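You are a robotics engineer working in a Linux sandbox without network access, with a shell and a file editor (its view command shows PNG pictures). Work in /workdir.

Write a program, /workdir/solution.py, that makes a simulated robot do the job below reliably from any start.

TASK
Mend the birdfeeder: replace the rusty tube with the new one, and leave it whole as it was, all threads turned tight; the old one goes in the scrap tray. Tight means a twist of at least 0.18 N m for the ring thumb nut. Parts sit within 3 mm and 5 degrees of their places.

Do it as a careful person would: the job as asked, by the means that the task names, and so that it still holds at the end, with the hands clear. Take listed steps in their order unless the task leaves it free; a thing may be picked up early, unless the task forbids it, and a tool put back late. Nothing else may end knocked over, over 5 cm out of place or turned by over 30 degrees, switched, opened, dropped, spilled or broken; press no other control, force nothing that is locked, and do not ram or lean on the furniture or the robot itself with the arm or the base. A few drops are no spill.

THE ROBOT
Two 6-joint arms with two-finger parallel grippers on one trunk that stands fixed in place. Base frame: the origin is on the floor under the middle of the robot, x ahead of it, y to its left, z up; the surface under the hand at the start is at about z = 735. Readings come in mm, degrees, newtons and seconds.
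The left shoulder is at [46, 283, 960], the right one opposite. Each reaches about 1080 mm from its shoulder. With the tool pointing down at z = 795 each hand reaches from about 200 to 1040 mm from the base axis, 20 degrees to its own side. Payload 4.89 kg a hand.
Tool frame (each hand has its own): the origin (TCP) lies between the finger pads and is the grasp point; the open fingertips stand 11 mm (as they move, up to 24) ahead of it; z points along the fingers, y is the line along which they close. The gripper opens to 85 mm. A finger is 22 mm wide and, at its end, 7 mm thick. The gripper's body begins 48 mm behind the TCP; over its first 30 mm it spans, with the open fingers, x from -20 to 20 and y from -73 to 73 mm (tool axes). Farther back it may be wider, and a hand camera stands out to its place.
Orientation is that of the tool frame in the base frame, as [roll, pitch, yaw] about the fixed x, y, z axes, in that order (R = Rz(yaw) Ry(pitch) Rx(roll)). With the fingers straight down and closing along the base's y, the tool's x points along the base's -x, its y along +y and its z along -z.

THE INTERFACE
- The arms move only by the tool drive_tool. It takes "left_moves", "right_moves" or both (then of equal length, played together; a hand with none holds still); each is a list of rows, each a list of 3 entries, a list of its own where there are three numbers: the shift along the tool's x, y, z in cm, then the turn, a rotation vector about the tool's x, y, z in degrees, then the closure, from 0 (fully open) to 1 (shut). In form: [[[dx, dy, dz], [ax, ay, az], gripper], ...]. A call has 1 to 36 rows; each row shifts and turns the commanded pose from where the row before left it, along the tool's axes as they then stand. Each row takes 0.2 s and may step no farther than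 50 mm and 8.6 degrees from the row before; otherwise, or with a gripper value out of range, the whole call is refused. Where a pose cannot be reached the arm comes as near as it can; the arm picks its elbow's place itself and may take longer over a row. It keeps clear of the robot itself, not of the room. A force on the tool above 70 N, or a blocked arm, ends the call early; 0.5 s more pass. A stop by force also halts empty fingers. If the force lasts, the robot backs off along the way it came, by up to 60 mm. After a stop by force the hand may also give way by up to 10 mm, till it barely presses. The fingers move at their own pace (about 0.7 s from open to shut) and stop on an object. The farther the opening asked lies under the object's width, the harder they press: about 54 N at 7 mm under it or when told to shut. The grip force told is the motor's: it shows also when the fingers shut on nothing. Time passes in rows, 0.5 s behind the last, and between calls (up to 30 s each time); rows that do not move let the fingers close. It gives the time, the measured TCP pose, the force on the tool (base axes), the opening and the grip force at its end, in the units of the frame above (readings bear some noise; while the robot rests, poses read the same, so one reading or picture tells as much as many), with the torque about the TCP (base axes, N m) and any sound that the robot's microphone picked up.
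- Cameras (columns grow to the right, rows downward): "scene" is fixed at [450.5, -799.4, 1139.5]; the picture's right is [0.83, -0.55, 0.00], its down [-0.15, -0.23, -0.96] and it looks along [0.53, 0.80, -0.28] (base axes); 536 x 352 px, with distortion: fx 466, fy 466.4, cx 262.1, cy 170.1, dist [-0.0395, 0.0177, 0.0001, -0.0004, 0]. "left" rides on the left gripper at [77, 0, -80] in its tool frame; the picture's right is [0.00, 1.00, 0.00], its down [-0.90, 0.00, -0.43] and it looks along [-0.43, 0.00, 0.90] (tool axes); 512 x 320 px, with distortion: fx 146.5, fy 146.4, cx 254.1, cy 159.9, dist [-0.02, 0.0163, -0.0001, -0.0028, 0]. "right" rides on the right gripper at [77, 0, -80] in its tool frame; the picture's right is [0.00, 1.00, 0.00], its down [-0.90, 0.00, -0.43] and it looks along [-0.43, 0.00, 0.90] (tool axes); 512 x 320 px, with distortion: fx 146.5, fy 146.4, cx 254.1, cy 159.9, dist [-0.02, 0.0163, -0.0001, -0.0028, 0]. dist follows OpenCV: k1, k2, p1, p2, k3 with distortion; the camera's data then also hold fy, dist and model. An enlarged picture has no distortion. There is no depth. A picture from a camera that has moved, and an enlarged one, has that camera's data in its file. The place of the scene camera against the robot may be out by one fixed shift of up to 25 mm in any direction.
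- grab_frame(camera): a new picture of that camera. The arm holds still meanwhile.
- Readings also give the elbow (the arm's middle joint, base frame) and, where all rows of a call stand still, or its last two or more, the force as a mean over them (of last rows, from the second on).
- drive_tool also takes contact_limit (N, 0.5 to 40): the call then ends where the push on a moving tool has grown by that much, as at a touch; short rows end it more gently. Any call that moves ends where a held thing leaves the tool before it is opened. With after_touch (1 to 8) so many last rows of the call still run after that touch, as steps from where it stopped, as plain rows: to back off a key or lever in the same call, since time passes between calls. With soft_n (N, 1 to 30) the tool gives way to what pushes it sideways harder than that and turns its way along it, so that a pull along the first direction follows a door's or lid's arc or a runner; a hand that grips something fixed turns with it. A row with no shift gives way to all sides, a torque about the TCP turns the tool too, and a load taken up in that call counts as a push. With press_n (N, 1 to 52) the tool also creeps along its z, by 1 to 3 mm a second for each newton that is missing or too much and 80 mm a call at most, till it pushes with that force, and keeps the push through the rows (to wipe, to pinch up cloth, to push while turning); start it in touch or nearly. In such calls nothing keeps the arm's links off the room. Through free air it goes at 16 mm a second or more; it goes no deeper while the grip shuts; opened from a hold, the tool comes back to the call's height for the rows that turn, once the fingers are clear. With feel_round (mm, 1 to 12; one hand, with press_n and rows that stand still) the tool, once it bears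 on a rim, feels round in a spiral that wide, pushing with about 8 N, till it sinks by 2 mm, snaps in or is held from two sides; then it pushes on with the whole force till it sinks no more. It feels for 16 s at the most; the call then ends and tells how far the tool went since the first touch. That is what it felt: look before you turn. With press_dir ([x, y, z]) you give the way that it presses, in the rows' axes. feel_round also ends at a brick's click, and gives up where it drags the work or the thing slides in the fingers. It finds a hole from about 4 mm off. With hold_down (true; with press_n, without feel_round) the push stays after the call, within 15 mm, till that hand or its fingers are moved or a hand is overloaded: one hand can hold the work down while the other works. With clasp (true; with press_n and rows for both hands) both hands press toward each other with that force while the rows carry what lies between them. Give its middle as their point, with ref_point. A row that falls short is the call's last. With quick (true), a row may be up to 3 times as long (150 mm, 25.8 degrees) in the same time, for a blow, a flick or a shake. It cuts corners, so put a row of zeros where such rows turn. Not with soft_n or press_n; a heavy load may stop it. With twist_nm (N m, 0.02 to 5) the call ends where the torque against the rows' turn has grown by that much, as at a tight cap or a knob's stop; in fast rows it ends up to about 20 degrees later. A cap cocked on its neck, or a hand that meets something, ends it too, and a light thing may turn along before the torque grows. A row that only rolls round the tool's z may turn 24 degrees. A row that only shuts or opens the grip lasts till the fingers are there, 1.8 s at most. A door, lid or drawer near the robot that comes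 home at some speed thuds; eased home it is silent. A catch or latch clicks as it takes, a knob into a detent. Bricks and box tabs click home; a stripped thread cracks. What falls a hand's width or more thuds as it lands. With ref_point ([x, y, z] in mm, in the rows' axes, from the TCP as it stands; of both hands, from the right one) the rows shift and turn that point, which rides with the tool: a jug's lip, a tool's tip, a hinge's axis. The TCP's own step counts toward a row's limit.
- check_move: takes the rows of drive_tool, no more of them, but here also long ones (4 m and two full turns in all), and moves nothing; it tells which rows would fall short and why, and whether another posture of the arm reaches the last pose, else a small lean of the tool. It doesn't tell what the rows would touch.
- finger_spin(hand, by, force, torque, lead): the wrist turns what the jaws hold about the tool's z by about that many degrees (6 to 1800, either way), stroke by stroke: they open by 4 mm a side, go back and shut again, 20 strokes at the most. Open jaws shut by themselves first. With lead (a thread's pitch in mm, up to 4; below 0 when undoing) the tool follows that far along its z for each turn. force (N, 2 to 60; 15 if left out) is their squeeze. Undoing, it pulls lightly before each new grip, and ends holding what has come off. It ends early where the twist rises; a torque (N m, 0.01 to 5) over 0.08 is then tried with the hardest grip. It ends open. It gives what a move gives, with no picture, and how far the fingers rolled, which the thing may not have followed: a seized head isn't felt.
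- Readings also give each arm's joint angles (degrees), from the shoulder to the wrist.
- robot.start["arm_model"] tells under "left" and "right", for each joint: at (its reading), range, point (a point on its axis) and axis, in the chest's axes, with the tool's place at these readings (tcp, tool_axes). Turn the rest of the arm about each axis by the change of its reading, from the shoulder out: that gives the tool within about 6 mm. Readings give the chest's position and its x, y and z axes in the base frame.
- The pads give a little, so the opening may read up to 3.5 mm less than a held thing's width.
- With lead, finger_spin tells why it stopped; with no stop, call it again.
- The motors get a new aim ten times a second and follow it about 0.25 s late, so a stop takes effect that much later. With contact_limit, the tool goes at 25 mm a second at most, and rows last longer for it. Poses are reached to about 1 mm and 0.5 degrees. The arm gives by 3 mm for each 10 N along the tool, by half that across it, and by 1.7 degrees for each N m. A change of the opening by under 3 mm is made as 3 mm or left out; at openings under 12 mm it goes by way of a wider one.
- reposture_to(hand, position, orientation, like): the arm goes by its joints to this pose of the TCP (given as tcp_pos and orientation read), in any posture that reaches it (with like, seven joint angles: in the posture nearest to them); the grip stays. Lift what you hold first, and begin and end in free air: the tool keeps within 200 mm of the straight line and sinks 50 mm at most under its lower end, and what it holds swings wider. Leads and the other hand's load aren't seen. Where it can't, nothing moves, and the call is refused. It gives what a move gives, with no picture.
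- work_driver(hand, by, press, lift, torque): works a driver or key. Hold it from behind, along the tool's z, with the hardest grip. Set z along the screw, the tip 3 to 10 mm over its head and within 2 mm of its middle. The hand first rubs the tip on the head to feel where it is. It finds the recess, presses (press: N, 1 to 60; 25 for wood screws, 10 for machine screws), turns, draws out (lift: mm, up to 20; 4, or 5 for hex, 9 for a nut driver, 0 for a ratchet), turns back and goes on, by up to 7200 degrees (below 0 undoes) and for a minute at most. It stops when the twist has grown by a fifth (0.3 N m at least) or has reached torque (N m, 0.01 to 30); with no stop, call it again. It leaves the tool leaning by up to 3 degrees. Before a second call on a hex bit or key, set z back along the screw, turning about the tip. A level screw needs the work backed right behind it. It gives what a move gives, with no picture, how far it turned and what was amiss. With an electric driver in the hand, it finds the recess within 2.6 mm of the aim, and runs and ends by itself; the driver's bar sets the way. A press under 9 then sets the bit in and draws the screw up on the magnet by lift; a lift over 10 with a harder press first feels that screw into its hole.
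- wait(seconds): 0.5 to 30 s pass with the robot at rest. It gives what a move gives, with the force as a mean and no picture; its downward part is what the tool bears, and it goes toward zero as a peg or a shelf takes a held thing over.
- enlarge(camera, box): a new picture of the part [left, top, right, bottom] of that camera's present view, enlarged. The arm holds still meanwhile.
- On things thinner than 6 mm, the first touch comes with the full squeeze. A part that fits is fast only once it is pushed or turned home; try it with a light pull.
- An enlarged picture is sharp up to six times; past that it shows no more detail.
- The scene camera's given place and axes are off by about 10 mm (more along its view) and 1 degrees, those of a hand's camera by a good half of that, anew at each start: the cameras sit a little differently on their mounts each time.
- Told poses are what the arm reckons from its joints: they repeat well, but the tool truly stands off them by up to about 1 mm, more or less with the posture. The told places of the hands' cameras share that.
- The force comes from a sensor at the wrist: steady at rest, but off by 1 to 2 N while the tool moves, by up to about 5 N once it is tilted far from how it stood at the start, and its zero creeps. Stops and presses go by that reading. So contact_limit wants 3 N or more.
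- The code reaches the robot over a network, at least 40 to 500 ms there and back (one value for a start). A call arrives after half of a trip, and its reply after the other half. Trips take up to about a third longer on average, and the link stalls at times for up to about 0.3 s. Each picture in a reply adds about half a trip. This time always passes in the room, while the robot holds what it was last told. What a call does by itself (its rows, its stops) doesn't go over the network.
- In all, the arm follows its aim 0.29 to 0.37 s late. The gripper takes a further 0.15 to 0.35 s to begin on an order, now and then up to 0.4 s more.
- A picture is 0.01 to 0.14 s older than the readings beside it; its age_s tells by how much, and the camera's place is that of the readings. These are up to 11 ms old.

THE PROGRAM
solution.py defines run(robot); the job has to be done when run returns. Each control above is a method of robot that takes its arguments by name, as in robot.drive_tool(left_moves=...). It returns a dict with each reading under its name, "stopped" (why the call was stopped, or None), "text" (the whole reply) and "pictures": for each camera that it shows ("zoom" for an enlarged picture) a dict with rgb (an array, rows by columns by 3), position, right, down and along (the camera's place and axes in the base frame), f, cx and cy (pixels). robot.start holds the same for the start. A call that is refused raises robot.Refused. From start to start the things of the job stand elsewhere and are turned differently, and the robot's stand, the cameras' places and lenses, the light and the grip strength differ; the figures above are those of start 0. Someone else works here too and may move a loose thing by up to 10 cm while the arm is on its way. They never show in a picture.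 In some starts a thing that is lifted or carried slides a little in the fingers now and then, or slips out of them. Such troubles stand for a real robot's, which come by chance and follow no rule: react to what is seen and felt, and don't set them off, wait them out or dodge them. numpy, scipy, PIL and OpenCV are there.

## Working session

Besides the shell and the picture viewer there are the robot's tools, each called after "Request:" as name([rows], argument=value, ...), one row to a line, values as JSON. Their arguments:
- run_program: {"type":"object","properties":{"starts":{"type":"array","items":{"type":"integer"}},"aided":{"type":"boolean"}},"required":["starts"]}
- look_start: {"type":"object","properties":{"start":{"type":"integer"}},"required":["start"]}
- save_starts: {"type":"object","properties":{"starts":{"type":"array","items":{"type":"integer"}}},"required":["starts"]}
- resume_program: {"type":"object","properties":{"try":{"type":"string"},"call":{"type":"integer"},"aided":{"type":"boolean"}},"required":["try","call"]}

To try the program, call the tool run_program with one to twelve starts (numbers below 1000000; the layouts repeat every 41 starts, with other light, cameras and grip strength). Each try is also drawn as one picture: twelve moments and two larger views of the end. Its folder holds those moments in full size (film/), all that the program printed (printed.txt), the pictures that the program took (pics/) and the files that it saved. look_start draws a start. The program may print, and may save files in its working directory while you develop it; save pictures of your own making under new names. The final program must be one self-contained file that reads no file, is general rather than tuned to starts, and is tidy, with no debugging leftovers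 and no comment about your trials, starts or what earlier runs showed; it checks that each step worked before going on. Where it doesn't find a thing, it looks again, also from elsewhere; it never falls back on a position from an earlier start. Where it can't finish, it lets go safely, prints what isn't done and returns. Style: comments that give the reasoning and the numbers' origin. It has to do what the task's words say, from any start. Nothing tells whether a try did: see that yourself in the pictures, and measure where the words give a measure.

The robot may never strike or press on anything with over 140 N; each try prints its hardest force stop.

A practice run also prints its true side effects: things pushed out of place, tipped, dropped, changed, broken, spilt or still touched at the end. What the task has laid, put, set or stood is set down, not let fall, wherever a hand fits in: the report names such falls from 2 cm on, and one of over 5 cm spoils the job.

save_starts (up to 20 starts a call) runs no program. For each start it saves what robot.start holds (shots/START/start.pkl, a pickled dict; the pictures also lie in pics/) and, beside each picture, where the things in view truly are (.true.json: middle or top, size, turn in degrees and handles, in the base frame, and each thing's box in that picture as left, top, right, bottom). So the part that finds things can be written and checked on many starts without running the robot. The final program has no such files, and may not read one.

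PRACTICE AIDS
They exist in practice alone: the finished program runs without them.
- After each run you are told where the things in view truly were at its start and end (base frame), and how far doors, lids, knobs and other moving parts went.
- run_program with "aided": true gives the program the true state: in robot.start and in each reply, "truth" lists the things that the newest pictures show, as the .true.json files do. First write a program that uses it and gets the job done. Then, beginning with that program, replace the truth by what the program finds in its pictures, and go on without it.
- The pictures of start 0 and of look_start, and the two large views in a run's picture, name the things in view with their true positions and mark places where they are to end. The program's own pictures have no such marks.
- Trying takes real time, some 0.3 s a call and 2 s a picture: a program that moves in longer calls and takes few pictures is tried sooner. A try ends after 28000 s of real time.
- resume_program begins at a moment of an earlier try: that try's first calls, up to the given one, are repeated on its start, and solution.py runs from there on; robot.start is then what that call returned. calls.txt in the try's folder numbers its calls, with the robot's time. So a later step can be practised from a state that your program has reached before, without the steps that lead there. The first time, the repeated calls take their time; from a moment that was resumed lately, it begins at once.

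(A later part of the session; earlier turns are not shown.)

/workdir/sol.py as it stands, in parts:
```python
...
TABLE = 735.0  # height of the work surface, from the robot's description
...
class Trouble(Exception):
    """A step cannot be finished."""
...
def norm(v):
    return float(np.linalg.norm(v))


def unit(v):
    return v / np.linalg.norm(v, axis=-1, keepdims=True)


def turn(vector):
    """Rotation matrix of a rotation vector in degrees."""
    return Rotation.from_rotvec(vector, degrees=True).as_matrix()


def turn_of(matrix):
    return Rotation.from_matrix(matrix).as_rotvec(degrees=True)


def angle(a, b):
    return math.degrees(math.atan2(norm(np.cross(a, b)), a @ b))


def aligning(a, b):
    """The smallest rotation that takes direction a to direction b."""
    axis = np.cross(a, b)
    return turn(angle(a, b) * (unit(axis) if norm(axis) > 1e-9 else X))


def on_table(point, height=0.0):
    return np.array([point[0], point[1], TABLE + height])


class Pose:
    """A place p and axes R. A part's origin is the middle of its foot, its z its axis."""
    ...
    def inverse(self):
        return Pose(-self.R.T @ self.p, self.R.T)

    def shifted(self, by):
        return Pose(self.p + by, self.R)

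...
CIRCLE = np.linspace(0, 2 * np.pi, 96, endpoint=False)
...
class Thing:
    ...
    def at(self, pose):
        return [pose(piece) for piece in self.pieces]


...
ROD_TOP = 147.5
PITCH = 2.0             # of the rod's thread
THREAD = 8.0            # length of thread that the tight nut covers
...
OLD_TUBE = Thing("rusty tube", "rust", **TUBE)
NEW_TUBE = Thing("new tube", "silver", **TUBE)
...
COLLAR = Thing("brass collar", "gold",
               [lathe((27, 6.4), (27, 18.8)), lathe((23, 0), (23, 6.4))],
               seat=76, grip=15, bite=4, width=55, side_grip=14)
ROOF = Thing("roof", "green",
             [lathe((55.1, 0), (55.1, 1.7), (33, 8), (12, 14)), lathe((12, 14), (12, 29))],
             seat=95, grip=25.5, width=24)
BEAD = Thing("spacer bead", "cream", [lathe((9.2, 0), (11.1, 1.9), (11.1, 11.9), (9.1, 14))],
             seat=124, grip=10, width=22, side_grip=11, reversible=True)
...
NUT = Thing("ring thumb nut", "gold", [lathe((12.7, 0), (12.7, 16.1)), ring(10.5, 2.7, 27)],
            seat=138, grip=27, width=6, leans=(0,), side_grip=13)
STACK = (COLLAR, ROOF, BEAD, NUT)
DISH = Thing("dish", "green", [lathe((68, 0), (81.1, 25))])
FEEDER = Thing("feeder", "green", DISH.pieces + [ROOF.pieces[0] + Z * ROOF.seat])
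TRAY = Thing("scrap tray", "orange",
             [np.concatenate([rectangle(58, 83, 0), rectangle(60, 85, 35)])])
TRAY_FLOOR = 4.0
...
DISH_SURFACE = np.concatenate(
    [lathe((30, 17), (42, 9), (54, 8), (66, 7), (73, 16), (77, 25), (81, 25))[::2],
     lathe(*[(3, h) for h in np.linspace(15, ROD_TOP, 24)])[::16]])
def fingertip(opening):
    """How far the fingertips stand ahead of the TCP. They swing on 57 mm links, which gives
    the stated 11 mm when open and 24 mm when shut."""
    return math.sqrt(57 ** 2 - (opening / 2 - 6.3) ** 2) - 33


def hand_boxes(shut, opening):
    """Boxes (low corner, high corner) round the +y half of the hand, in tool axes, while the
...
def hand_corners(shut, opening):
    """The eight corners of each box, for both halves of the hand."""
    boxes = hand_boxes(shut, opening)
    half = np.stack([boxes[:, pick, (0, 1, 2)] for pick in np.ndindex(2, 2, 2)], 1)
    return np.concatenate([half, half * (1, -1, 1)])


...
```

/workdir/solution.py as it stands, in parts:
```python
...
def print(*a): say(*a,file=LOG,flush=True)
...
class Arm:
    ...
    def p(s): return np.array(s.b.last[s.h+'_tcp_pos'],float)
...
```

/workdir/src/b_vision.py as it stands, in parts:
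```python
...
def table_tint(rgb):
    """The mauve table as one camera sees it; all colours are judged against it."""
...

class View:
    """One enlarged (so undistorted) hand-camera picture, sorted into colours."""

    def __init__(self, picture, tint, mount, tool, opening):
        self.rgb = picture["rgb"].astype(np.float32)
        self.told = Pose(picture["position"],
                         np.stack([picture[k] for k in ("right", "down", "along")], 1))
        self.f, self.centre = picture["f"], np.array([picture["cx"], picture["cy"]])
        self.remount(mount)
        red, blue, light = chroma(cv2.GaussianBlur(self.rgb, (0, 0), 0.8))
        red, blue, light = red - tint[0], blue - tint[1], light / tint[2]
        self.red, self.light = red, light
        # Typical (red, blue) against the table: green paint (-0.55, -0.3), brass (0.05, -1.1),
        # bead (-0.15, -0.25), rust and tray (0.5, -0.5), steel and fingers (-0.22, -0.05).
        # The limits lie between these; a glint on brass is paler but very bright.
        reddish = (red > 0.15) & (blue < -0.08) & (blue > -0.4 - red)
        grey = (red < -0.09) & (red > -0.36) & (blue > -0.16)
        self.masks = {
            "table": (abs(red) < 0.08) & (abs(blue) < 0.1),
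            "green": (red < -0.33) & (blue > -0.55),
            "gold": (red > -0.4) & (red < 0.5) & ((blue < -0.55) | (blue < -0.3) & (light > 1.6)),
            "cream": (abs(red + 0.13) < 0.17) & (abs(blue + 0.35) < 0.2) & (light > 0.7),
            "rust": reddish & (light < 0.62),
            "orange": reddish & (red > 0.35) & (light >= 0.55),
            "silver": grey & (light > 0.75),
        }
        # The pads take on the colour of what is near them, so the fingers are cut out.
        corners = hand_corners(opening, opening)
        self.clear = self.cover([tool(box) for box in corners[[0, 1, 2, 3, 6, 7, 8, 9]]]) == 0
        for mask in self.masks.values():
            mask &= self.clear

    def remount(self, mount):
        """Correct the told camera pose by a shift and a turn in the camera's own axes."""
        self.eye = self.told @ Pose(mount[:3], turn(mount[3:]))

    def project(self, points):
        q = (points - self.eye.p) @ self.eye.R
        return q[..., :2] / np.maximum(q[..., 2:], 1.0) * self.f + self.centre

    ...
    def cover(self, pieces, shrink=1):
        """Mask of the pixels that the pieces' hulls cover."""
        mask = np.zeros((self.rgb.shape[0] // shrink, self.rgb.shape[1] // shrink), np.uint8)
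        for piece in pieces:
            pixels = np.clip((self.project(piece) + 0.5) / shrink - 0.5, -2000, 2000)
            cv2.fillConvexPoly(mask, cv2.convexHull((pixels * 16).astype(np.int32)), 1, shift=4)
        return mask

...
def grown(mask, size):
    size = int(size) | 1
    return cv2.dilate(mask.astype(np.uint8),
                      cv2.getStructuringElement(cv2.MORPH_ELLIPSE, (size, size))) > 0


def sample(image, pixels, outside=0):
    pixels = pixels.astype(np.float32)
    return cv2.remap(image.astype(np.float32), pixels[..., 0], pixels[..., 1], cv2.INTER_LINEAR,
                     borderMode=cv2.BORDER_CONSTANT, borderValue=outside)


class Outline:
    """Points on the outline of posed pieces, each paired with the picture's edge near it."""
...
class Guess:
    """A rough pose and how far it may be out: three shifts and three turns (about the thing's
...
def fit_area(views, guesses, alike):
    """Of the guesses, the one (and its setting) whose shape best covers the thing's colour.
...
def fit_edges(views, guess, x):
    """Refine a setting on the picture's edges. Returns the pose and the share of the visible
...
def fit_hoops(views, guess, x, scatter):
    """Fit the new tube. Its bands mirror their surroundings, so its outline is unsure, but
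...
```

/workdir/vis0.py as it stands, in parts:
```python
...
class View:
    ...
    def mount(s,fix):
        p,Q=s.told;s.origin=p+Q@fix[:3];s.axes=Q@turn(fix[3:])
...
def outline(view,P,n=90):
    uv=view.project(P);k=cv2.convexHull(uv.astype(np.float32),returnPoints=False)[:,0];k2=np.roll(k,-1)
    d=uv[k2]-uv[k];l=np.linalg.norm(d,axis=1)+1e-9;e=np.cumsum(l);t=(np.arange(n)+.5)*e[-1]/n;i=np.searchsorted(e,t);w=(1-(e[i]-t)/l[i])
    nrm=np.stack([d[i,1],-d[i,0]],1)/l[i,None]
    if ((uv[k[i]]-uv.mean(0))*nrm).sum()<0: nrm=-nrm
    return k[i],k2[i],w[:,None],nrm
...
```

```bash
cd /workdir; cat >> src/b_vision.py <<'E'


# The table as a grid of 4 mm cells, wider than either arm can reach.
CELL = 4.0
GRID = np.stack(np.meshgrid(np.arange(250, 1200, CELL), np.arange(-750, 800, CELL), [TABLE],
                            indexing="ij"), -1)[:, :, 0]


def sightings(view, thing, alike, ground):
    """Places where the thing may be, best first: a patch of its colour with ground (table, or
    the given mask) on two opposite sides. That rules out the pictures on the leaflet."""
    pixels = view.project(GRID + Z * min(thing.height, thing.radius) * 0.7)
    own = sample(view.masks[thing.colour] & ~grown(view.cover(alike), 5), pixels)
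    patch = int(1.4 * thing.radius / CELL) | 1
    own = cv2.blur(own, (patch, patch))
    floor = cv2.blur(sample(view.masks["table"] | ground, pixels), (3, 3))
    flanked = 0
    for direction in CIRCLE[:48:6]:
        shift = np.rint((thing.size + 10) / CELL * np.array([math.cos(direction),
                                                             math.sin(direction)])).astype(int)
        flanked = np.maximum(flanked, np.minimum(np.roll(floor, shift, (0, 1)),
                                                 np.roll(floor, -shift, (0, 1))))
    score, places = own * flanked, []
    while score.max() > 0.2 and len(places) < 3:
        places.append(GRID[np.unravel_index(score.argmax(), score.shape)])
        score[np.linalg.norm(GRID - places[-1], axis=-1) < 2 * thing.size + 10] = 0
    return places


def resting_guesses(thing, point):
    """The ways that a fallen thing may lie at a point: upright, upside down, on its side."""
    ways = [np.eye(3)] + ([] if thing.reversible else [turn(180 * X)])
    if thing is not ROOF:
        ways += [turn(heading * Z) @ turn(90 * X)
                 for heading in range(0, 180 if thing.reversible else 360, 45)]
    if thing is NUT:
        ways += [way @ turn(90 * Z) for way in ways]
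    guesses = []
    for way in ways:
        pose = Pose(point - way @ thing.middle, way)
        pose = pose.shifted(Z * (point[2] - pose(thing.points)[:, 2].min()))
        guesses.append(Guess(thing, pose, (8, 8, 8, 20, 20, 30 * (thing is NUT)), way))
    return guesses
E
cat > src/c_arm.py <<'E'


# --------------------------------------------------------------------------- the arms

OPEN = 85.0
WRIST_LIMIT = 160.0     # the last joint ends at 175 degrees


@dataclass
class Load:
    thing: Thing
    pose: Pose      # in tool axes
    width: float


class Arm:
    """One arm with its hand and camera. drive_tool moves relative to the commanded pose, which
    it does not tell, so the arm keeps its own account of it (aim)."""

    def __init__(self, robot, side):
        self.robot, self.side, self.reply = robot, side, robot.start
        self.outer = 1 if side == "left" else -1
        self.base = np.array([60, 420 * self.outer, 960.0])  # where joints 1 and 2 meet
        self.home = self.facing(np.array([430, 380 * self.outer, 1120.0]), -Z)
        self.aim, self.opening, self.load = self.pose, OPEN, None
        self.lens = robot.start["pictures"][side]
        self.camera = self.pose.inverse() @ camera_pose(self.lens)
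        self.mount, self.tint = np.zeros(6), None

    def reading(self, name):
        return self.reply[f"{self.side}_{name}"]

    @property
    def pose(self):
        axes = Rotation.from_euler("xyz", self.reading("orientation"), degrees=True)
        return Pose(self.reading("tcp_pos"), axes.as_matrix())

    @property
    def carried(self):
        return self.pose @ self.load.pose

    # Link sizes are those of the arm model: upper arm and forearm 817 together, then links of
    # 133.5 (sideways) and 100 to the wrist, which lies 242 behind the TCP.

    def plane(self, point, z):
        """Outward and sideways direction of the arm's plane for a TCP and tool direction."""
        out = (point - 242 * z - self.base)[:2]
        heading = math.atan2(out[1], out[0]) + self.outer * math.asin(min(1, 133.5 / norm(out)))
        outward = np.array([math.cos(heading), math.sin(heading), 0])
        return outward, np.cross(Z, outward)

    def facing(self, point, z, roll=0.0):
        """The tool pose along z with the last joint turned by roll, clockwise, from its middle."""
        x = unit(np.cross(self.plane(point, z)[1], z))
        return Pose(point, np.column_stack([x, np.cross(z, x), z]) @ turn(roll * Z))

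    def roll_of(self, tool):
        x = self.facing(tool.p, tool.z).R.T @ tool.R[:, 0]
        return math.degrees(math.atan2(x[1], x[0]))

    def forearm_end(self, tool):
        return tool.p - 242 * tool.z + 100 * self.facing(tool.p, tool.z).R[:, 0]

    def reach(self, tool):
        """How much farther the arm could stretch at this pose."""
        end = self.forearm_end(tool) - self.base
        return 817 - math.hypot(end @ self.plane(tool.p, tool.z)[0], end[2])

    def within_reach(self, tool):
        """The pose, leant outward about the fingertips if the arm is too short for it."""
        for _ in range(40):
            if self.reach(tool) >= 2:
                return tool
            tool = tool.turned(turn(-self.plane(tool.p, tool.z)[1]), tool(24 * Z))
        raise Trouble("a place is out of reach")

    def lowest(self, tool):
        """Height of the lowest point of hand and load."""
        points = hand_corners(self.load.width if self.load else self.opening, self.opening)
        points = points.reshape(-1, 3)
        if self.load:
            points = np.concatenate([points, self.load.pose(self.load.thing.points)])
        return tool(points)[:, 2].min()

    def path(self, target, step=35.0):
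        """Poses on a straight line, turning so that the last joint never meets its end."""
        start = self.aim
        swing = turn_of(aligning(start.z, target.z))
        first, last = self.roll_of(start), self.roll_of(target)
        count = math.ceil(max(norm(target.p - start.p) / step,
                              math.hypot(norm(swing), last - first) / 7, 1))
        return [self.facing(start.p + share * (target.p - start.p), turn(share * swing) @ start.z,
                            first + share * (last - first))
                for share in np.arange(1, count + 1) / count]

    def follow(self, poses, **options):
        """Drive through the poses. Returns whether a touch or a twist ended the move."""
        rows, last = [], self.aim
        for pose in poses:
            step = last.inverse() @ pose
            spin = turn_of(step.R)
            only_rolls = norm(step.p[:2]) + norm(spin[:2]) < 1e-6
            # A row may hold 50 mm and 8.6 degrees, or 24 degrees of pure roll.
            count = math.ceil(max(norm(step.p) / 48, norm(spin) / (23.9 if only_rolls else 8.5), 1))
            rows += [(turn(-spin * i / count) @ step.p / count, spin / count) for i in range(count)]
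            last = pose
        closure = 1.0 if self.load else float(1 - self.opening / OPEN)
        rows = [[np.round(shift / 10, 5).tolist(), np.round(spin, 4).tolist(), closure]
                for shift, spin in rows]
        for i in range(0, len(rows), 36):
            self.reply = self.robot.drive_tool(**{f"{self.side}_moves": rows[i:i + 36]}, **options)
            if self.reply["stopped"]:
                break
        stopped = bool(self.reply["stopped"])
        self.aim = self.pose if stopped or "press_n" in options else last
        if self.load and (self.reading("gripper_force") < 8
                          or abs(self.reading("width") - self.load.width) > 3.5):
            raise Slipped
        return stopped

    def glide(self, poses):
        """Follow poses through free air, and correct the account of the aim by where the tool
        comes to rest: poses are reached to 1 mm and 0.5 degrees, more is the account's error."""
        if self.follow([self.within_reach(pose) for pose in poses]):
            raise Trouble(f"the {self.side} arm was stopped: {self.reply['stopped']}")
        shift, spin = self.pose.p - self.aim.p, turn_of(self.pose.R @ self.aim.R.T)
        gain = 1.0 if norm(shift) > 1.6 or norm(spin) > 0.6 else 0.35
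        self.aim = Pose(self.aim.p + gain * shift, turn(gain * spin) @ self.aim.R)

    def move(self, target, step=35.0):
        self.glide(self.path(target, step))

    def settle(self, target):
        """Move, and once or twice again if the tool stands off by more than it need."""
        target = self.within_reach(target)
        for _ in range(3):
            self.move(target, 15)
            if norm(self.pose.p - target.p) < 0.9 and angle(self.pose.z, target.z) < 0.4:
                break

    def probe(self, poses, limit=4.0):
        """Follow poses till a touch; the force reading is good to 2 N in motion."""
        return self.follow([self.within_reach(pose) for pose in poses], contact_limit=limit)

    def open(self, opening):
        self.load, self.opening = None, opening
        self.follow([self.aim])

    def close(self, width):
        """Shut the fingers. Returns whether they stopped on something of about that width."""
        self.opening = 0.0
        self.follow([self.aim])
        self.opening = self.reading("width")
        return abs(self.opening - width) < 3.5 and self.reading("gripper_force") > 15

    def look(self, point, radius):
        """An enlarged picture of what lies within a radius of a point."""
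        eye = self.pose @ self.camera @ Pose(self.mount[:3], turn(self.mount[3:]))
        x, y, depth = eye.inverse()(point)
        scale = self.lens["f"] / max(depth, 30)
        size = np.array(self.lens["rgb"].shape[1::-1])
        half = size / 2 * np.clip(2 * radius * scale / size[1], 1 / 6, 1)  # sharp up to 6 times
        middle = np.clip((self.lens["cx"] + x * scale, self.lens["cy"] + y * scale),
                         half, size - half)
        box = [int(edge) for edge in np.rint([*(middle - half), *(middle + half)])]
        picture = self.robot.enlarge(camera=self.side, box=box)["pictures"]["zoom"]
        self.tint = self.tint or table_tint(picture["rgb"])
        return View(picture, self.tint, self.mount, self.pose, self.reading("width"))

    def awkwardness(self, tool, shut, opening, obstacles, roll=0.0):
        """How poor a pose is to work in (0 is ideal); infinite if it is out of reach or the hand
        would touch the table or one of the obstacle points."""
        if angle(tool.z, -Z) > 57:
            return math.inf
        spare, wrist = self.reach(tool), self.roll_of(tool)
        body = tool(hand_corners(shut, opening)[[3, 4, 5, 9, 10, 11]])[..., 2].min()
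        forearm = self.forearm_end(tool)[2] - 70  # the housing there, with some air
        if spare < 3 or abs(wrist) > WRIST_LIMIT or min(body - 8, forearm - 15) < TABLE:
            return math.inf
        points = tool.inverse()(obstacles)
        points[:, 1] = abs(points[:, 1])
        gap = min(np.linalg.norm(points - np.clip(points, low, high), axis=1).min()
                  for low, high in hand_boxes(shut, opening))
        if gap < 1:
            return math.inf
        outward, sideways = self.plane(tool.p, tool.z)
        return (abs(wrist - roll) / 100 + max(0, 1 - spare / 25) + max(0, 12 - gap) / 6
                + abs(tool.z @ sideways) + 3 * max(0, -tool.z @ outward))
E
python - <<'E'
s=open('/workdir/src/b_vision.py').read()
s=s.replace('''        self.told = Pose(picture["position"],
                         np.stack([picture[k] for k in ("right", "down", "along")], 1))
''','''        self.told = camera_pose(picture)
''')
s=s.replace('''class View:''','''def camera_pose(picture):
    return Pose(picture["position"], np.stack([picture[k] for k in ("right", "down", "along")], 1))


class View:''')
open('/workdir/src/b_vision.py','w').write(s)
E
cat > src/d_job.py <<'E'


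# --------------------------------------------------------------------------- the job

DOWN = np.diag([-1.0, 1.0, -1.0])   # the tool's axes when it points down a part's axis
# Middles of overlapping pictures that cover the table, those in front of the robot first.
SWEEP = [on_table(p) for p in ((520, 200), (780, 200), (520, -200), (780, -200), (780, 0),
                               (780, 480), (520, 500), (1000, 200), (1000, -200), (650, -480))]
SURE = 0.65     # share of an outline on edges that makes a fit sure; wrong shapes get under half
TIGHT = 0.27    # twist left on the nut at rest: the 0.18 asked for, and half as much again


@dataclass
class Grasp:
    arm: Arm
    part: Pose      # where the part is (a reversible one perhaps counted from its other end)
    tool: Pose
    width: float
    opening: float
    final: bool     # whether the part can go to its goal in this grip


def grips(thing, pose):
    """Ways to take a thing, as (cost, part pose, tool pose, width, fit for the rod)."""
    ends = [pose]
    if thing.reversible:
        ends.append(pose.turned(turn(180 * pose.R[:, 0]), pose(thing.middle)))
    floor = pose(thing.points)[:, 2].min()
    for end in ends:
        up = end.R.T @ Z
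        level = math.degrees(math.atan2(up[1], up[0])) + np.arange(0, 360, 15)
        ways = [(abs(lean - thing.leans[0]) / 20, lean, yaw, thing.grip, thing.width, True)
                for lean in thing.leans for yaw in ((0, 180) if thing is NUT else level)]
        if thing.side_grip:
            # To set the part down upright the tool may lean 35 degrees with the camera under
            # it or 55 with the camera over it; up to 20 more are left for the part to settle.
            leans = (-145, 125, 135) if end.tilt > 125 else (-75, -65, -55, -40, 0, 20, 35, 45, 55)
            ways += [(max(0, lean - 35, -lean - 55) / 10, lean, yaw, thing.side_grip,
                      2 * thing.radius, False) for lean in leans for yaw in level]
        for cost, lean, yaw, height, width, fit_for_rod in ways:
            axes = end.R @ turn(yaw * Z) @ turn(-lean * Y) @ DOWN
            if abs(axes[2, 1]) > 0.4 or axes[2, 2] > -0.5:
                continue
            bite = thing.bite if fit_for_rod else max(thing.bite, 8)
            tool = Pose(end(height * Z) - (fingertip(width) - bite) * axes[:, 2], axes)
            tips = tool(hand_corners(width, width + 10)[[0, 6]])[..., 2].min()
            lift = max(0, floor + 1.8 - tips)  # keep the fingertips off what the part lies on
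            if lift < 7:
                yield (cost + 3 * abs(axes[2, 1]) + lift / 10, end, tool.shifted(lift * Z), width,
                       fit_for_rod)


class Job:
    def __init__(self, robot):
        self.arms = [Arm(robot, "left"), Arm(robot, "right")]
        self.busy = None                    # the arm that is out over the table
        self.where = {}                     # last known pose of each thing that is not in a hand
        self.stacked = [OLD_TUBE, *STACK]   # what is on the rod
        self.free = np.zeros(GRID.shape[:2], bool)  # cells seen to be bare table

    # ---- what is where

    def obstacles(self, but=None):
        return np.concatenate([pose(DISH_SURFACE if thing is DISH else thing.points[::2])
                               for thing, pose in self.where.items() if thing is not but]
                              + [self.arms[0].base[None]])

    def alike(self, thing):
        """Pieces of the other known things that have much the same colour."""
        colours = {"gold": ("gold", "rust"), "rust": ("orange",)}.get(thing.colour, (thing.colour,))
        known = dict(self.where)
        known.update({arm.load.thing: arm.carried for arm in self.arms if arm.load})
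        return [piece for other, pose in known.items()
                if other is not thing and other.colour in colours for piece in other.at(pose)]

    def seat_of(self, thing):
        return Pose(self.where[DISH].p + Z * thing.seat)

    # ---- getting about

    def use(self, arm):
        if self.busy not in (None, arm):
            self.retire()
        self.busy = arm

    def retire(self):
        if self.busy:
            self.travel(self.busy, self.busy.home)
        self.busy = None

    def aloft(self, arm, tool):
        """The pose, raised till hand and load are 11 mm over the rod, or over the nut on it."""
        top = NUT.seat + NUT.height if NUT in self.stacked else ROD_TOP
        return tool.shifted(Z * max(0, TABLE + top + 11 - arm.lowest(tool)))

    def rise(self, arm):
        above = self.aloft(arm, arm.aim)
        if above.p[2] - arm.aim.p[2] > 2:
            arm.move(above, 15 if arm.load else 35)

    def travel(self, arm, target):
        """Go straight up, then across at a safe height to the target or a place over it."""
        self.use(arm)
        self.rise(arm)
        target = arm.within_reach(self.aloft(arm, target))
        arm.glide([self.aloft(arm, pose) for pose in arm.path(target)])

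    def arm_for(self, point):
        return max(self.arms, key=lambda arm: arm.reach(arm.facing(point + 200 * Z, -Z))
                   + 60 * (arm is self.busy))

    def hover(self, arm, point, distance, lean=0, side=0, roll=0):
        """Point the tool at a place from a distance, leaning outward more if reach asks it."""
        outward, sideways = arm.plane(point, -Z)
        for lean in range(lean, 56, 3):
            z = turn(side * outward) @ turn(-lean * sideways) @ -Z
            tool = self.aloft(arm, arm.facing(point - distance * z, z, roll))
            if arm.reach(tool) > 15:
                self.travel(arm, tool)
                return True
        return False

    # ---- finding things

    def survey(self):
        """Map the bare table, and find the feeder and the tray."""
        found = {}
        for count, place in enumerate(SWEEP):
            if count >= 4 and len(found) == 2:
                break
            view = self.scan(place)
            for thing in (FEEDER, TRAY) if view else ():
                for point in sightings(view, thing, [], False):
                    guess = Guess(thing, Pose(point), (20, 20, 0, 0, 0, 30 * (thing is TRAY)))
                    pose, match = fit([view], guess)
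                    # The cameras are not calibrated yet, so half a match will do.
                    if match > found.get(thing, (None, SURE / 2))[1]:
                        found[thing] = pose, match
        if len(found) < 2:
            raise Trouble("the feeder or the scrap tray is nowhere to be seen")
        self.where[TRAY] = found[TRAY][0]
        self.set_dish(found[FEEDER][0])

    def scan(self, place):
        """A wide picture of a place, taken from over everything on the table."""
        arm = self.arm_for(place)
        if not self.hover(arm, place, 330):
            return None
        view = arm.look(place, 200)
        self.free |= sample(view.masks["table"], view.project(GRID)) > 0.5
        return view

    def set_dish(self, pose):
        shift = pose.p - self.where.get(DISH, pose).p
        self.where[DISH] = pose
        for thing in self.stacked:
            self.where[thing] = (self.where[thing].shifted(shift) if thing in self.where
                                 else self.seat_of(thing))

    def calibrate(self, arm):
        """Find how the camera really sits on the hand (it may be out by several mm), from the
        rims of dish and roof seen with the wrist rolled and leant in different ways."""
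        views, outlines = [], []
        for lean, roll in ((38, 0), (22, 85), (10, 150), (10, -150), (22, -85), (22, 0)):
            middle = self.where[DISH].p + 60 * Z
            if self.hover(arm, middle, 190, lean, roll=roll):
                view = arm.look(middle, 125)
                guess, x = fit_area([view], [Guess(FEEDER, self.where[DISH], (9, 9, 9, 0, 0, 0))],
                                    [])
                views.append(view)
                outlines.append(Outline(view, FEEDER.at(guess(x)), view.masks["green"],
                                        view.masks["table"], 6))
        spread = np.array([5, 5, 8, 0.6, 0.6, 0.6, 20, 20])  # of the mount, as stated; of the dish

        def feeder(x):
            for view in views:
                view.remount(x[:6])
            return self.where[DISH].shifted([*x[6:], 0])

        def misfit(x):
            pieces = FEEDER.at(feeder(x))
            return np.concatenate([outline.misfit(pieces) for outline in outlines] + [x / spread])

        x = np.zeros(8)
        for loss in ("soft_l1", "cauchy", "cauchy"):
            x = least_squares(misfit, x, loss=loss, x_scale=spread).x
            pieces = FEEDER.at(feeder(x))
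            outlines = [Outline(view, pieces, view.masks["green"], view.masks["table"], 4)
                        for view in views]
        # A good fit has some 90 edge points a picture, a fifth of a pixel off.
        if (abs(misfit(x)) < 1).sum() < 300:
            return False
        arm.mount = x[:6]
        self.set_dish(feeder(x))
        return True

    def see_dish(self, arm):
        """Measure where the dish, and so the rod, stands now; it is not fixed to the table."""
        for radius, spread in ((110, 4), (200, 40)):
            view = arm.look(self.where[DISH].p + 60 * Z, radius)
            guess = Guess(DISH, self.where[DISH], (spread, spread, 0, 0, 0, 0))
            pose, match = fit([view], guess, self.alike(DISH))
            if match > SURE / 2:  # the roof may hide half of the rim
                self.set_dish(pose)
                return view
        raise Trouble("the dish is no longer where it stood")

    def see(self, arm, thing, spread):
        """Measure a loose thing anew near its last place. Returns whether it is there."""
        pose = self.where[thing]
        view = arm.look(pose(thing.middle), 1.2 * thing.size + 2 * spread)
        has_heading = thing in (NUT, TRAY) or pose.tilt > 20
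        guess = Guess(thing, pose, (spread, spread, 0, 0, 0, 2 * spread * has_heading))
        pose, match = fit([view], guess, self.alike(thing))
        if match > self.needed(thing, pose):
            self.where[thing] = pose
            return True
        return False

    def needed(self, thing, pose):
        """The match to ask of a fit: less where the feeder or a like colour spoils the outline."""
        beside = [self.where[DISH]] + [self.where[TRAY]] * (thing is OLD_TUBE)
        crowded = min(norm((pose.p - other.p)[:2]) for other in beside) < 85 + thing.size
        return SURE * (0.5 if crowded or pose.tilt > 20 else 0.8 if thing.mesh else 1)

    def find(self, thing, near):
        """Search the table for a thing, beginning near a place."""
        self.where.pop(thing, None)
        rod = self.where[DISH].p
        if norm((near - rod)[:2]) < 40 and self.examine(thing, rod, on_rod=True):
            return
        flanks = [rod + (60, 170, 0), rod + (60, -170, 0)]  # these show what the feeder hides
        for place in [on_table(near)] + sorted(SWEEP + flanks, key=lambda p: norm(p - near)):
            view = self.scan(place)
            if view is None:
                continue
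            ground = view.cover(DISH.at(self.where[DISH]) + TRAY.at(self.where[TRAY])) > 0
            for point in sightings(view, thing, self.alike(thing), ground):
                if self.examine(thing, point):
                    return
        raise Trouble(f"the {thing.name} is nowhere to be seen")

    def examine(self, thing, point, on_rod=False):
        """Look at a place from four sides and work out how the thing lies there, if it does."""
        arm, views = self.arm_for(point), []
        middle = point + Z * (thing.seat * on_rod + thing.radius / 2)
        for lean, side in ((5, 0), (22, 27), (35, 0), (22, -27)):
            if self.hover(arm, middle, 210, lean, side):
                views.append(arm.look(middle, 1.3 * thing.size + 35))
        if len(views) < 2:
            return False
        alike = self.alike(thing)
        spread = (3 if on_rod else 12,) * 2 + (0, 0, 0, 60 * (thing is NUT))
        upright = Pose(point + Z * thing.seat * on_rod)
        pose, match = fit(views, Guess(thing, upright, spread), alike)
        seated = on_rod and match > self.needed(thing, pose) * 1.2 and norm(pose.p - upright.p) < 3
        if not seated and (on_rod or match < 0.85):
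            in_dish = norm((point - self.where[DISH].p)[:2]) < DISH.radius
            floor = upright.p if on_rod else point + 9 * in_dish * Z
            other = fit_any(views, resting_guesses(thing, floor), alike)
            if other[1] > match + 0.05:
                pose, match = other
        if match < self.needed(thing, pose):
            return False
        self.where[thing] = pose
        if seated:
            self.stacked.append(thing)
        return True

    def see_load(self, arm):
        """Measure how the part sits in the fingers: it can slide along and turn in the pads."""
        load, tool = arm.load, arm.pose
        thing, alike = load.thing, self.alike(arm.load.thing)
        view = arm.look(arm.carried(thing.middle), 1.2 * thing.size + 10)
        steady, match = fit([view], Guess(thing, arm.carried, (4, 0.7, 4, 0, 0, 0), tool.R), alike)
        turned, better = fit([view], Guess(thing, arm.carried, (5, 0.7, 5, 0, 10, 0), tool.R),
                             alike)
        # A turn that moves the outline by less than 1.5 mm cannot be told from none.
        if math.radians(angle(steady.z, turned.z)) * thing.size > 1.5 and better > match:
            steady, match = turned, better
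        if match > SURE / 2:
            load.pose = tool.inverse() @ steady

    # ---- taking

    def plan_grasp(self, thing, goal):
        obstacles, best, least = self.obstacles(but=thing), None, math.inf
        ways = sorted(grips(thing, self.where[thing]), key=lambda way: way[0] + 5 * (not way[4]))
        for arm in self.arms:
            spare = self.reach_for(arm, thing, goal)
            for cost, part, tool, width, fit_for_rod in ways:
                final = fit_for_rod and spare > 0
                cost += 5 * (not final) + np.clip(1 - spare / 60, 0, 1) + 0.3 * (arm is not self.busy)
                # The ring needs 40 mm to turn in; a narrow opening is for tight places.
                for extra, opening in ((0, np.clip(width + 22, 40, OPEN)), (0.7, width + 10)):
                    if cost + extra < least:
                        total = cost + extra + arm.awkwardness(tool, width, opening, obstacles)
                        if total < least:
                            best, least = Grasp(arm, part, tool, width, opening, final), total
        if best is None:
            raise Trouble(f"the {thing.name} lies where no hand gets at it")
        return best

    @staticmethod
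    def reach_for(arm, thing, point):
        """Reach to spare with the part held over the rod's height at a point."""
        z = turn(-thing.leans[0] * arm.plane(point, -Z)[1]) @ -Z
        return arm.reach(arm.facing(on_table(point, ROD_TOP + thing.grip) - 16 * z, z))

    def take(self, thing, goal):
        """Grip a thing and lift it. It is measured from on high, from just over it and from
        between the fingers, since it may be moved meanwhile. Returns the grasp, or None."""
        grasp = self.plan_grasp(thing, goal)
        arm, hold = grasp.arm, grasp.part.inverse() @ grasp.tool
        self.where[thing] = grasp.part
        behind = grasp.tool.inverse()(grasp.part(thing.points))[:, 2].min()
        back = Pose(Z * (behind - fingertip(grasp.opening) - 10))  # fingertips 10 mm short of it
        arm.opening = grasp.opening

        def unmoved(spread, slack):
            before = self.where[thing]
            if thing in self.stacked:
                self.see_dish(arm)
            if (thing is NUT or thing not in self.stacked) and not self.see(arm, thing, spread):
                self.lost(arm, thing)
                return False
            now = self.where[thing]
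            return norm(now.p - before.p) < slack and norm(turn_of(now.R @ before.R.T)) < 3 * slack

        self.travel(arm, grasp.tool @ back)
        if not unmoved(15, 8):
            return None
        arm.move(self.where[thing] @ hold @ back)
        if not unmoved(6, 4):
            return None
        arm.settle(self.where[thing] @ hold @ back)
        touched = arm.probe(arm.path(self.where[thing] @ hold, 5), 6)
        if touched or thing not in self.stacked and not unmoved(4, 2.5):
            self.withdraw(arm)
            if touched:
                self.recheck(thing)
            return None
        if not arm.close(grasp.width):
            arm.open(grasp.opening)
            self.lost(arm, thing)
            return None
        # Closing centres the part between the pads and lays it flat against them.
        held = arm.pose.inverse() @ self.where.pop(thing)
        held = held.turned(aligning(held.z, unit(held.z * (1, 0, 1))), held(thing.grip * Z))
        arm.load = Load(thing, Pose(held.p * (1, 0, 1), held.R), arm.opening)
        if thing in self.stacked:
            self.stacked.remove(thing)
        if thing is NUT and norm((arm.carried.p - self.where[DISH].p)[:2]) < 6:
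            self.unscrew(arm)
        self.rise(arm)
        return grasp

    def withdraw(self, arm):
        """Draw the open fingers back off whatever is between them."""
        if self.aloft(arm, arm.aim).p[2] > arm.aim.p[2]:
            arm.move(arm.aim @ Pose(-45 * Z), 20)

    def lost(self, arm, thing):
        near = self.where[thing].p
        if thing in self.stacked:
            self.stacked.remove(thing)
        self.withdraw(arm)
        self.find(thing, near)

    def recheck(self, thing):
        """After an unlooked-for touch, see again where the loose things round a thing are."""
        centre = self.where[thing].p
        for other in (NEW_TUBE, *STACK):
            if other in self.where and other not in self.stacked:
                middle = self.where[other](other.middle)
                arm = self.arm_for(middle)
                if norm(middle - centre) < 220 and not (self.hover(arm, middle, 210, 10)
                                                        and self.see(arm, other, 10)):
                    self.find(other, middle)

    def bring(self, thing, goal, put):
        """Take a thing and have put(arm) place it, again if it is moved, slips or will not go."""
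        for _ in range(12):
            try:
                grasp = self.take(thing, self.where[thing].p if goal is None else goal)
                if grasp and grasp.final:
                    if put(grasp.arm):
                        return
                    if grasp.arm.load:
                        self.park(grasp.arm)
                elif grasp:  # stand it up on free table, where it can be taken properly
                    self.park(grasp.arm, for_both=True)
            except Slipped:
                arm = self.busy
                near = arm.carried.p
                arm.open(min(OPEN, arm.load.width + 30))
                self.find(thing, near)
        raise Trouble(f"the {thing.name} could not be brought to its place")

    # ---- setting down

    def plan_release(self, arm, point, tilts=(0,), roll=0.0):
        """The best tool pose that has the load stand on a point, or lean by one of the tilts."""
        load, obstacles = arm.load, self.obstacles()
        opening = min(OPEN, max(load.width + 15, 40))
        choices = []
        for yaw in range(0, 360, 10):
            upright = Pose(point, turn(yaw * Z)) @ load.pose.inverse()
            for tilt in tilts:
                righting = turn_of(aligning(upright.z, -Z))
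                tool = upright.turned(turn(tilt * righting / max(norm(righting), 1e-6)), point)
                tool = tool.shifted(Z * (point[2] - arm.lowest(tool)))
                choices.append((tilt / 10 + arm.awkwardness(tool, load.width, opening, obstacles,
                                                            roll), tool))
        cost, tool = min(choices, key=lambda choice: choice[0])
        return tool if cost < math.inf else None

    def free_spots(self, thing, arms):
        """Places of bare table with room for a thing and the fingers, the handiest first."""
        free = ~grown(~grown(self.free, 3), 3)
        room = cv2.distanceTransform(free.astype(np.uint8), cv2.DIST_L2, 5) * CELL
        for other, pose in self.where.items():
            room = np.minimum(room, np.linalg.norm((GRID - pose.p)[..., :2], axis=-1) - other.radius)
        dish = self.where[DISH].p
        # Near the feeder and on the robot's side of it, with 55 mm to spare where that can be.
        cost = (np.linalg.norm(GRID - dish + 60 * X, axis=-1)
                + 10 * np.maximum(0, thing.size + 55 - room))
        cost[room < thing.size + 15] = np.inf
        for index in np.argsort(cost[::3, ::3], axis=None)[:400]:
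            cell = np.unravel_index(index, cost[::3, ::3].shape)
            spot = GRID[::3, ::3][cell]
            if cost[::3, ::3][cell] < np.inf and all(
                    arm.reach(arm.facing(spot + 200 * Z, -Z)) > 40 for arm in arms):
                yield spot

    def park(self, arm, for_both=False):
        """Stand the load on free table."""
        thing = arm.load.thing
        for _ in range(4):
            spot = next(self.free_spots(thing, self.arms if for_both else [arm]), None)
            if spot is None:
                break
            if self.set_down(arm, spot):
                return True
            self.free &= np.linalg.norm(GRID - spot, axis=-1) > thing.size + 20
        raise Trouble(f"there is no free place for the {thing.name}")

    def set_down(self, arm, point):
        """Lower the load onto a point till it is felt to stand, let go and look at it. Returns
        False, still holding it, if something is in the way."""
        thing = arm.load.thing

        def plan():
            # A part that is upside down in the hand is first set on its edge.
            inverted = angle(arm.load.pose.z, -Z) > 110
            return self.plan_release(arm, point, (90,) if inverted else (0, 10, 20))

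        tool = plan()
        if tool is None:
            return False
        self.travel(arm, tool)
        arm.move(tool.shifted(80 * Z))  # over the tallest loose thing, a tube
        self.see_load(arm)
        tool = plan()
        if tool is None:
            return False
        arm.move(tool.shifted(80 * Z))
        heights = [*np.arange(75, 9, -5.0), *np.arange(8, -12, -2.0)]
        touched = arm.probe([tool.shifted(height * Z) for height in heights])
        if touched and arm.pose.p[2] - tool.p[2] > 7:
            self.see_load(arm)  # the part may only have slid down in the fingers
            if arm.lowest(arm.pose) - point[2] > 7:
                return False
        pose = arm.carried
        if pose.tilt < 45:
            pose = Pose([*pose.p[:2], point[2]], aligning(pose.z, Z) @ pose.R)
        self.where[thing] = pose
        arm.open(min(OPEN, max(arm.load.width + 22, 40)))
        self.withdraw(arm)
        if not self.see(arm, thing, 6):
            self.lost(arm, thing)
        return True

    def scrap(self, arm):
        """Stand the old tube in the middle of the tray."""
        tray = self.where[TRAY].p
        tool = self.plan_release(arm, tray + TRAY_FLOOR * Z)
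        if tool is not None:
            self.travel(arm, tool)
            if not self.see(arm, TRAY, 10) and not self.see(arm, TRAY, 50):
                raise Trouble("the scrap tray is no longer where it stood")
            self.set_down(arm, self.where[TRAY].p + TRAY_FLOOR * Z)
        return self.scrapped()

    def scrapped(self):
        if OLD_TUBE not in self.where:
            return False
        x, y, z = self.where[TRAY].inverse()(self.where[OLD_TUBE](OLD_TUBE.middle))
        return abs(x) < 40 and abs(y) < 65 and z < 48

    # ---- building up

    def over_rod(self, arm, height):
        """The tool pose, nearest to the present one, that has the load upright on the rod's
        axis with its foot at a height."""
        part = arm.aim @ arm.load.pose
        part = Pose(self.where[DISH].p + height * Z, aligning(part.z, Z) @ part.R)
        return part @ arm.load.pose.inverse()

    def centre(self, arm, height):
        """Bring the load onto the rod's axis. Load and dish are measured by the same camera
        from the same pose, so the arm's own errors drop out."""
        for _ in range(3):
            self.see_dish(arm)
            self.see_load(arm)
            target = self.over_rod(arm, height)
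            far = norm(target.p - arm.pose.p) > 5 or angle(target.z, arm.pose.z) > 3
            arm.settle(target)
            if not far:
                break

    def lower(self, arm, start, end, slow):
        """Feel down the rod, slowly near the given heights. Returns the foot's height."""
        heights = [start]
        while heights[-1] > end:
            heights.append(heights[-1] - (1.5 if min(abs(heights[-1] - h) for h in slow) < 8 else 5))
        arm.probe([self.over_rod(arm, height) for height in heights[1:]])
        return arm.carried.p[2] - TABLE

    def put_on(self, arm):
        """Slide the load down the rod to its seat and let go. Returns whether it sits there."""
        thing, start = arm.load.thing, ROD_TOP + 11
        # The nut meets the thread at the rod's tip, with the wrist wound back for its first turn.
        seat, roll = (NUT.seat + THREAD, -100) if thing is NUT else (thing.seat, 0)
        tool = self.plan_release(arm, self.where[DISH].p + start * Z, roll=roll)
        for _ in range(3 * (tool is not None)):
            self.travel(arm, tool)
            self.centre(arm, start)
            if thing is not NEW_TUBE:
                height = self.lower(arm, start, seat - 6, (ROD_TOP, seat))
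            else:  # the socket leaves 1 mm of play, so measure again just over it
                height = self.lower(arm, start, seat + 20, (math.inf,))
                if height < seat + 24:
                    self.centre(arm, seat + 16)
                    height = self.lower(arm, seat + 16, seat - 6, (seat + 4,))
            if height > seat + 3:
                arm.follow([arm.aim], press_n=8, feel_round=3.5,
                           press_dir=(arm.pose.R.T @ -Z).tolist())
                height = arm.carried.p[2] - TABLE
            if abs(height - seat) > 3:
                continue
            if thing is NUT:
                if self.screw_on(arm):
                    return True
                continue
            self.stacked.append(thing)
            self.where[thing] = self.seat_of(thing)
            arm.open(min(OPEN, max(arm.load.width + 22, 40)))
            self.withdraw(arm)
            return self.sits(arm, thing)
        return False

    def sits(self, arm, thing):
        """Whether the picture shows the thing on its seat, within the 3 mm that are asked."""
        self.see_dish(arm)
        seat = Pose(self.seat_of(thing).p, self.where[thing].R)
        view = arm.look(seat(thing.middle), 1.2 * thing.size + 15)
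        guess = Guess(thing, seat, (0.7, 0.7, 4, 0, 0, 10 * (thing is NUT)))
        pose, match = fit([view], guess, self.alike(thing))
        if match < SURE / 2 or norm(pose.p - seat.p) > 3:
            self.lost(arm, thing)
        return thing in self.stacked

    # ---- the thread

    def twist(self, arm, by, rate, **options):
        """Turn the held nut clockwise about its own axis, following the thread's lead."""
        nut, count = arm.aim @ arm.load.pose, math.ceil(abs(by) / rate)
        # Centred in the hand, the turn is a pure roll, which may go three times as fast.
        centred = norm(arm.load.pose.p[:2]) < 1 and angle(arm.aim.z, -Z) < 1
        axis, pivot = (arm.aim.z, arm.aim.p) if centred else (-Z, nut.p)
        return arm.follow([arm.aim.turned(turn(turned * axis), pivot)
                           .shifted(axis * PITCH * turned / 360)
                           for turned in by * np.arange(1, count + 1) / count], **options)

    def threaded(self, arm):
        """Whether the nut resists a light pull."""
        rest = arm.aim
        held = arm.probe([rest.shifted(height * Z) for height in (1, 2, 3, 4, 5)])
        if held:
            arm.follow([rest])
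        return held

    def regrip(self, arm, roll):
        """Let go of the ring, roll the wrist by half a turn and take the ring again, centred."""
        nut = arm.carried
        self.where[NUT] = Pose([*self.where[DISH].p[:2], nut.p[2]],
                               aligning(-arm.pose.z, Z) @ arm.pose.R @ DOWN)
        self.stacked.append(NUT)
        arm.open(40)
        arm.follow([arm.aim @ Pose(0 * Z, turn(share * roll * Z)) for share in (0.5, 1)])
        view = self.see_dish(arm)
        nut, match = fit([view], Guess(NUT, self.where[NUT], (0, 0, 2, 0, 0, 0)))
        if match < SURE / 2:
            raise Trouble("the nut is not seen on the rod")
        tool = Pose(nut(Z * (NUT.grip + fingertip(NUT.width) - NUT.bite)),
                    nut.R @ DOWN @ turn(roll * Z))
        arm.settle(tool)
        if not arm.close(NUT.width):
            raise Trouble("the fingers missed the nut's ring")
        self.stacked.remove(NUT)
        arm.load = Load(NUT, tool.inverse() @ self.where.pop(NUT).shifted(0 * Z), arm.opening)
        arm.load.pose = tool.inverse() @ nut

    def unscrew(self, arm):
        self.twist(arm, -12, 4)  # break it loose gently, so that the dish stays put
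        for _ in range(16):      # twice the half turns that the thread is long
            self.twist(arm, -WRIST_LIMIT - arm.roll_of(arm.aim), 23)
            if not self.threaded(arm):
                return
            self.regrip(arm, 180)
        raise Trouble("the nut does not come off")

    def screw_on(self, arm):
        """Run the nut down and tighten it. Returns False, with the nut free again, if its thread
        does not take or binds before the nut is down."""
        for stroke in range(16):
            gap = arm.carried.p[2] - TABLE - NUT.seat
            # A twist stop comes a third of a second late, so the last turn is made slowly.
            snug = self.twist(arm, WRIST_LIMIT - arm.roll_of(arm.aim), 6 if gap < 2.5 else 23,
                              twist_nm=0.1)
            if snug and arm.carried.p[2] - TABLE - NUT.seat > 2.5:
                self.unscrew(arm)
                return False
            if stroke == 0 and not self.threaded(arm):
                return False
            if snug and self.tighten(arm):
                self.stacked.append(NUT)
                self.where[NUT] = Pose(self.seat_of(NUT).p, aligning(arm.carried.z, Z) @ arm.carried.R)
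                arm.open(40)
                self.withdraw(arm)
                if not self.sits(arm, NUT):
                    raise Trouble("the nut is tight but not down on the bead")
                return True
            if arm.roll_of(arm.aim) > 30:
                self.regrip(arm, -180)
        raise Trouble("the nut does not come tight")

    def tighten(self, arm):
        """Turn on by small steps (2 degrees add some 0.06 N m) till the twist stays at TIGHT."""
        for _ in range(20):
            if arm.roll_of(arm.aim) > WRIST_LIMIT + 8:
                break
            arm.follow([arm.aim @ Pose(0 * Z, turn(2 * Z))])
            if arm.reading("moment")[2] > TIGHT:
                arm.follow([arm.aim] * 3)
                if arm.reading("moment")[2] > TIGHT:
                    return True
        return False

    # ---- the whole

    def prepare(self):
        for arm in self.arms:
            self.use(arm)
        self.survey()
        # The arm that is better placed for the feeder comes last, and so stays there.
        for arm in sorted(self.arms, key=lambda arm: self.reach_for(arm, NUT, self.where[DISH].p)):
            if not (self.calibrate(arm) or self.survey() or self.calibrate(arm)):
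                raise Trouble(f"the {arm.side} camera does not show the feeder clearly")
        self.find(NEW_TUBE, self.where[DISH].p + 200 * Y)

    def steps(self):
        yield "find the parts", self.prepare
        for thing in reversed(STACK):
            yield f"take off the {thing.name}", lambda t=thing: self.bring(t, None, self.park)
        yield "scrap the rusty tube", lambda: self.bring(OLD_TUBE, self.where[TRAY].p, self.scrap)
        for thing in (NEW_TUBE, *STACK):
            yield (f"put on the {thing.name}",
                   lambda t=thing: self.bring(t, self.where[DISH].p, self.put_on))

    def leave(self):
        """End with empty hands, well away from the work."""
        arm = self.busy
        if arm and arm.load:
            self.park(arm)
        self.retire()


def run(robot):
    job = Job(robot)
    steps = list(job.steps())
    try:
        while steps:
            steps[0][1]()
            steps.pop(0)
        print("Done: the feeder is whole with its new tube, and the rusty one is in the tray.")
    except (Trouble, robot.Refused) as trouble:
        print(f"Stopped: {trouble}. Not done: {'; '.join(name for name, _ in steps)}.")
    try:
        job.leave()
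    except (Trouble, Slipped, robot.Refused) as trouble:
        print(f"The hands could not be cleared: {trouble}")
E
python - <<'E'
s=open('/workdir/src/b_vision.py').read()
s=s.replace('''# The table as a grid''','''def fit_any(views, guesses, alike):
    guess, x = fit_area(views, guesses, alike)
    return fit_hoops(views, guess, x, 0.25) if guess.thing is NEW_TUBE else fit_edges(views, guess, x)


# The table as a grid''')
open('/workdir/src/b_vision.py','w').write(s)
E
cat > dev.py <<'E'


# ======================= DEV HOOKS (not in the final file)
import pickle as _pk, sys as _sys, traceback as _tb
_LOG=open('log.txt','w');_T={};_N=[0]
np.set_printoptions(precision=1,suppress=True,linewidth=200)
def _log(*a): print(*a,file=_LOG,flush=True)
_TN={COLLAR:'brass collar',ROOF:'feeder roof',BEAD:'spacer bead',NUT:'ring thumb nut',OLD_TUBE:'rusty tube',NEW_TUBE:'new tube',DISH:'birdfeeder dish',TRAY:'scrap tray',FEEDER:'birdfeeder dish'}
def _who():
    f=_sys._getframe(2);n=[]
    while f:
        k=f.f_code.co_name
        if k not in('follow','glide','run','_run','w','<module>','<lambda>','bring','_fit','_follow','_look','drive_tool','unmoved') and f.f_globals is globals(): n.append(k)
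        f=f.f_back
    return '<'.join(n[:3])
class _Spy:
    def __init__(s,r): s.r=r;s.start=r.start;s.Refused=r.Refused
    def drive_tool(s,**k):
        rep=s.r.drive_tool(**k);h='left' if 'left_moves' in k else 'right';g=lambda n:rep[h+'_'+n]
        heard=[l for l in rep['text'].split('\n') if 'heard' in l or 'felt' in l or 'since' in l]
        _log(f"{rep['time_s']:6.1f} {h[0]} {_who():28s} n{len(k[h+'_moves'])}",np.array(g('tcp_pos')),np.array(g('orientation')),'F',np.array(g('wrist_force')),'Mz',g('moment')[2],'w',g('width'),g('gripper_force'),'j',g('joint angles')[6],(rep['stopped'] or '')[11:100],*heard)
        return rep
    def enlarge(s,**k):
        rep=s.r.enlarge(**k);s.pic=rep['pictures']['zoom']
        for t in rep.get('truth') or []: _T[t['name']]=t
        return rep
_look0=Arm.look
def _look(self,point,radius):
    v=_look0(self,point,radius);_N[0]+=1;v.n=_N[0]
    _pk.dump(dict(pic=self.robot.pic,tint=self.tint,mount=self.mount,p=self.pose.p,R=self.pose.R,w=self.reading('width'),truth=dict(_T),who=_who(),point=point),open(f'v{v.n:03d}.pkl','wb'))
    return v
Arm.look=_look
def _wrap(f):
    def _fit(views,guess,*a):
        pose,m=f(views,guess,*a);th=(guess[0] if isinstance(guess,list) else guess).thing;t=_T.get(_TN[th]);e=''
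        if t:
            c=pose(th.middle)-t['centre']
            e=f"err {c[:2] if th in(DISH,FEEDER,TRAY) else c} true tilt {t['tilt']} yaw {t['yaw']}"
        _log(f"         FIT v{views[0].n}+{len(views)-1} {_who()} {th.name} {pose.p} tilt {pose.tilt:.1f} yaw {math.degrees(math.atan2(pose.R[1,0],pose.R[0,0])):.0f} match {m:.2f}",e)
        return pose,m
    return _fit
fit=_wrap(fit);fit_any=_wrap(fit_any)
_run0=run
def run(robot):
    try: _run0(_Spy(robot))
    except Exception: _tb.print_exc(file=_LOG);_tb.print_exc(limit=-3)
E
cat > build.sh <<'E'
cd /workdir; cat src/[a-z]_*.py > sol.py; python -m pyflakes sol.py 2>/dev/null
if [ "$1" = final ]; then cp sol.py solution.py; elif [ -n "$1" ]; then cat sol.py "$@" > solution.py; fi
E
sh build.sh dev.py; python -c "
import sol,pickle,numpy as np
class R: start=pickle.load(open('shots/0/start.pkl','rb'))
j=sol.Job(R);
for a in j.arms: print(a.roll_of(a.pose),a.reading('joint angles'),a.reach(a.pose),a.camera.p)
"; wc -l sol.py
```

```text
-5.737030696595724 [5.7, -4.1, 0.0, 97.1, 93.1, 90.0, 5.7] 275.3815843306213 [ 77.2   0.2 -80.1]
-1.8089702991428682 [-2.2, 2.2, 0.0, 101.6, 103.8, 89.8, -1.8] 300.26179774900527 [ 77.50230014   0.33818946 -79.99930688]
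1416 sol.py
```

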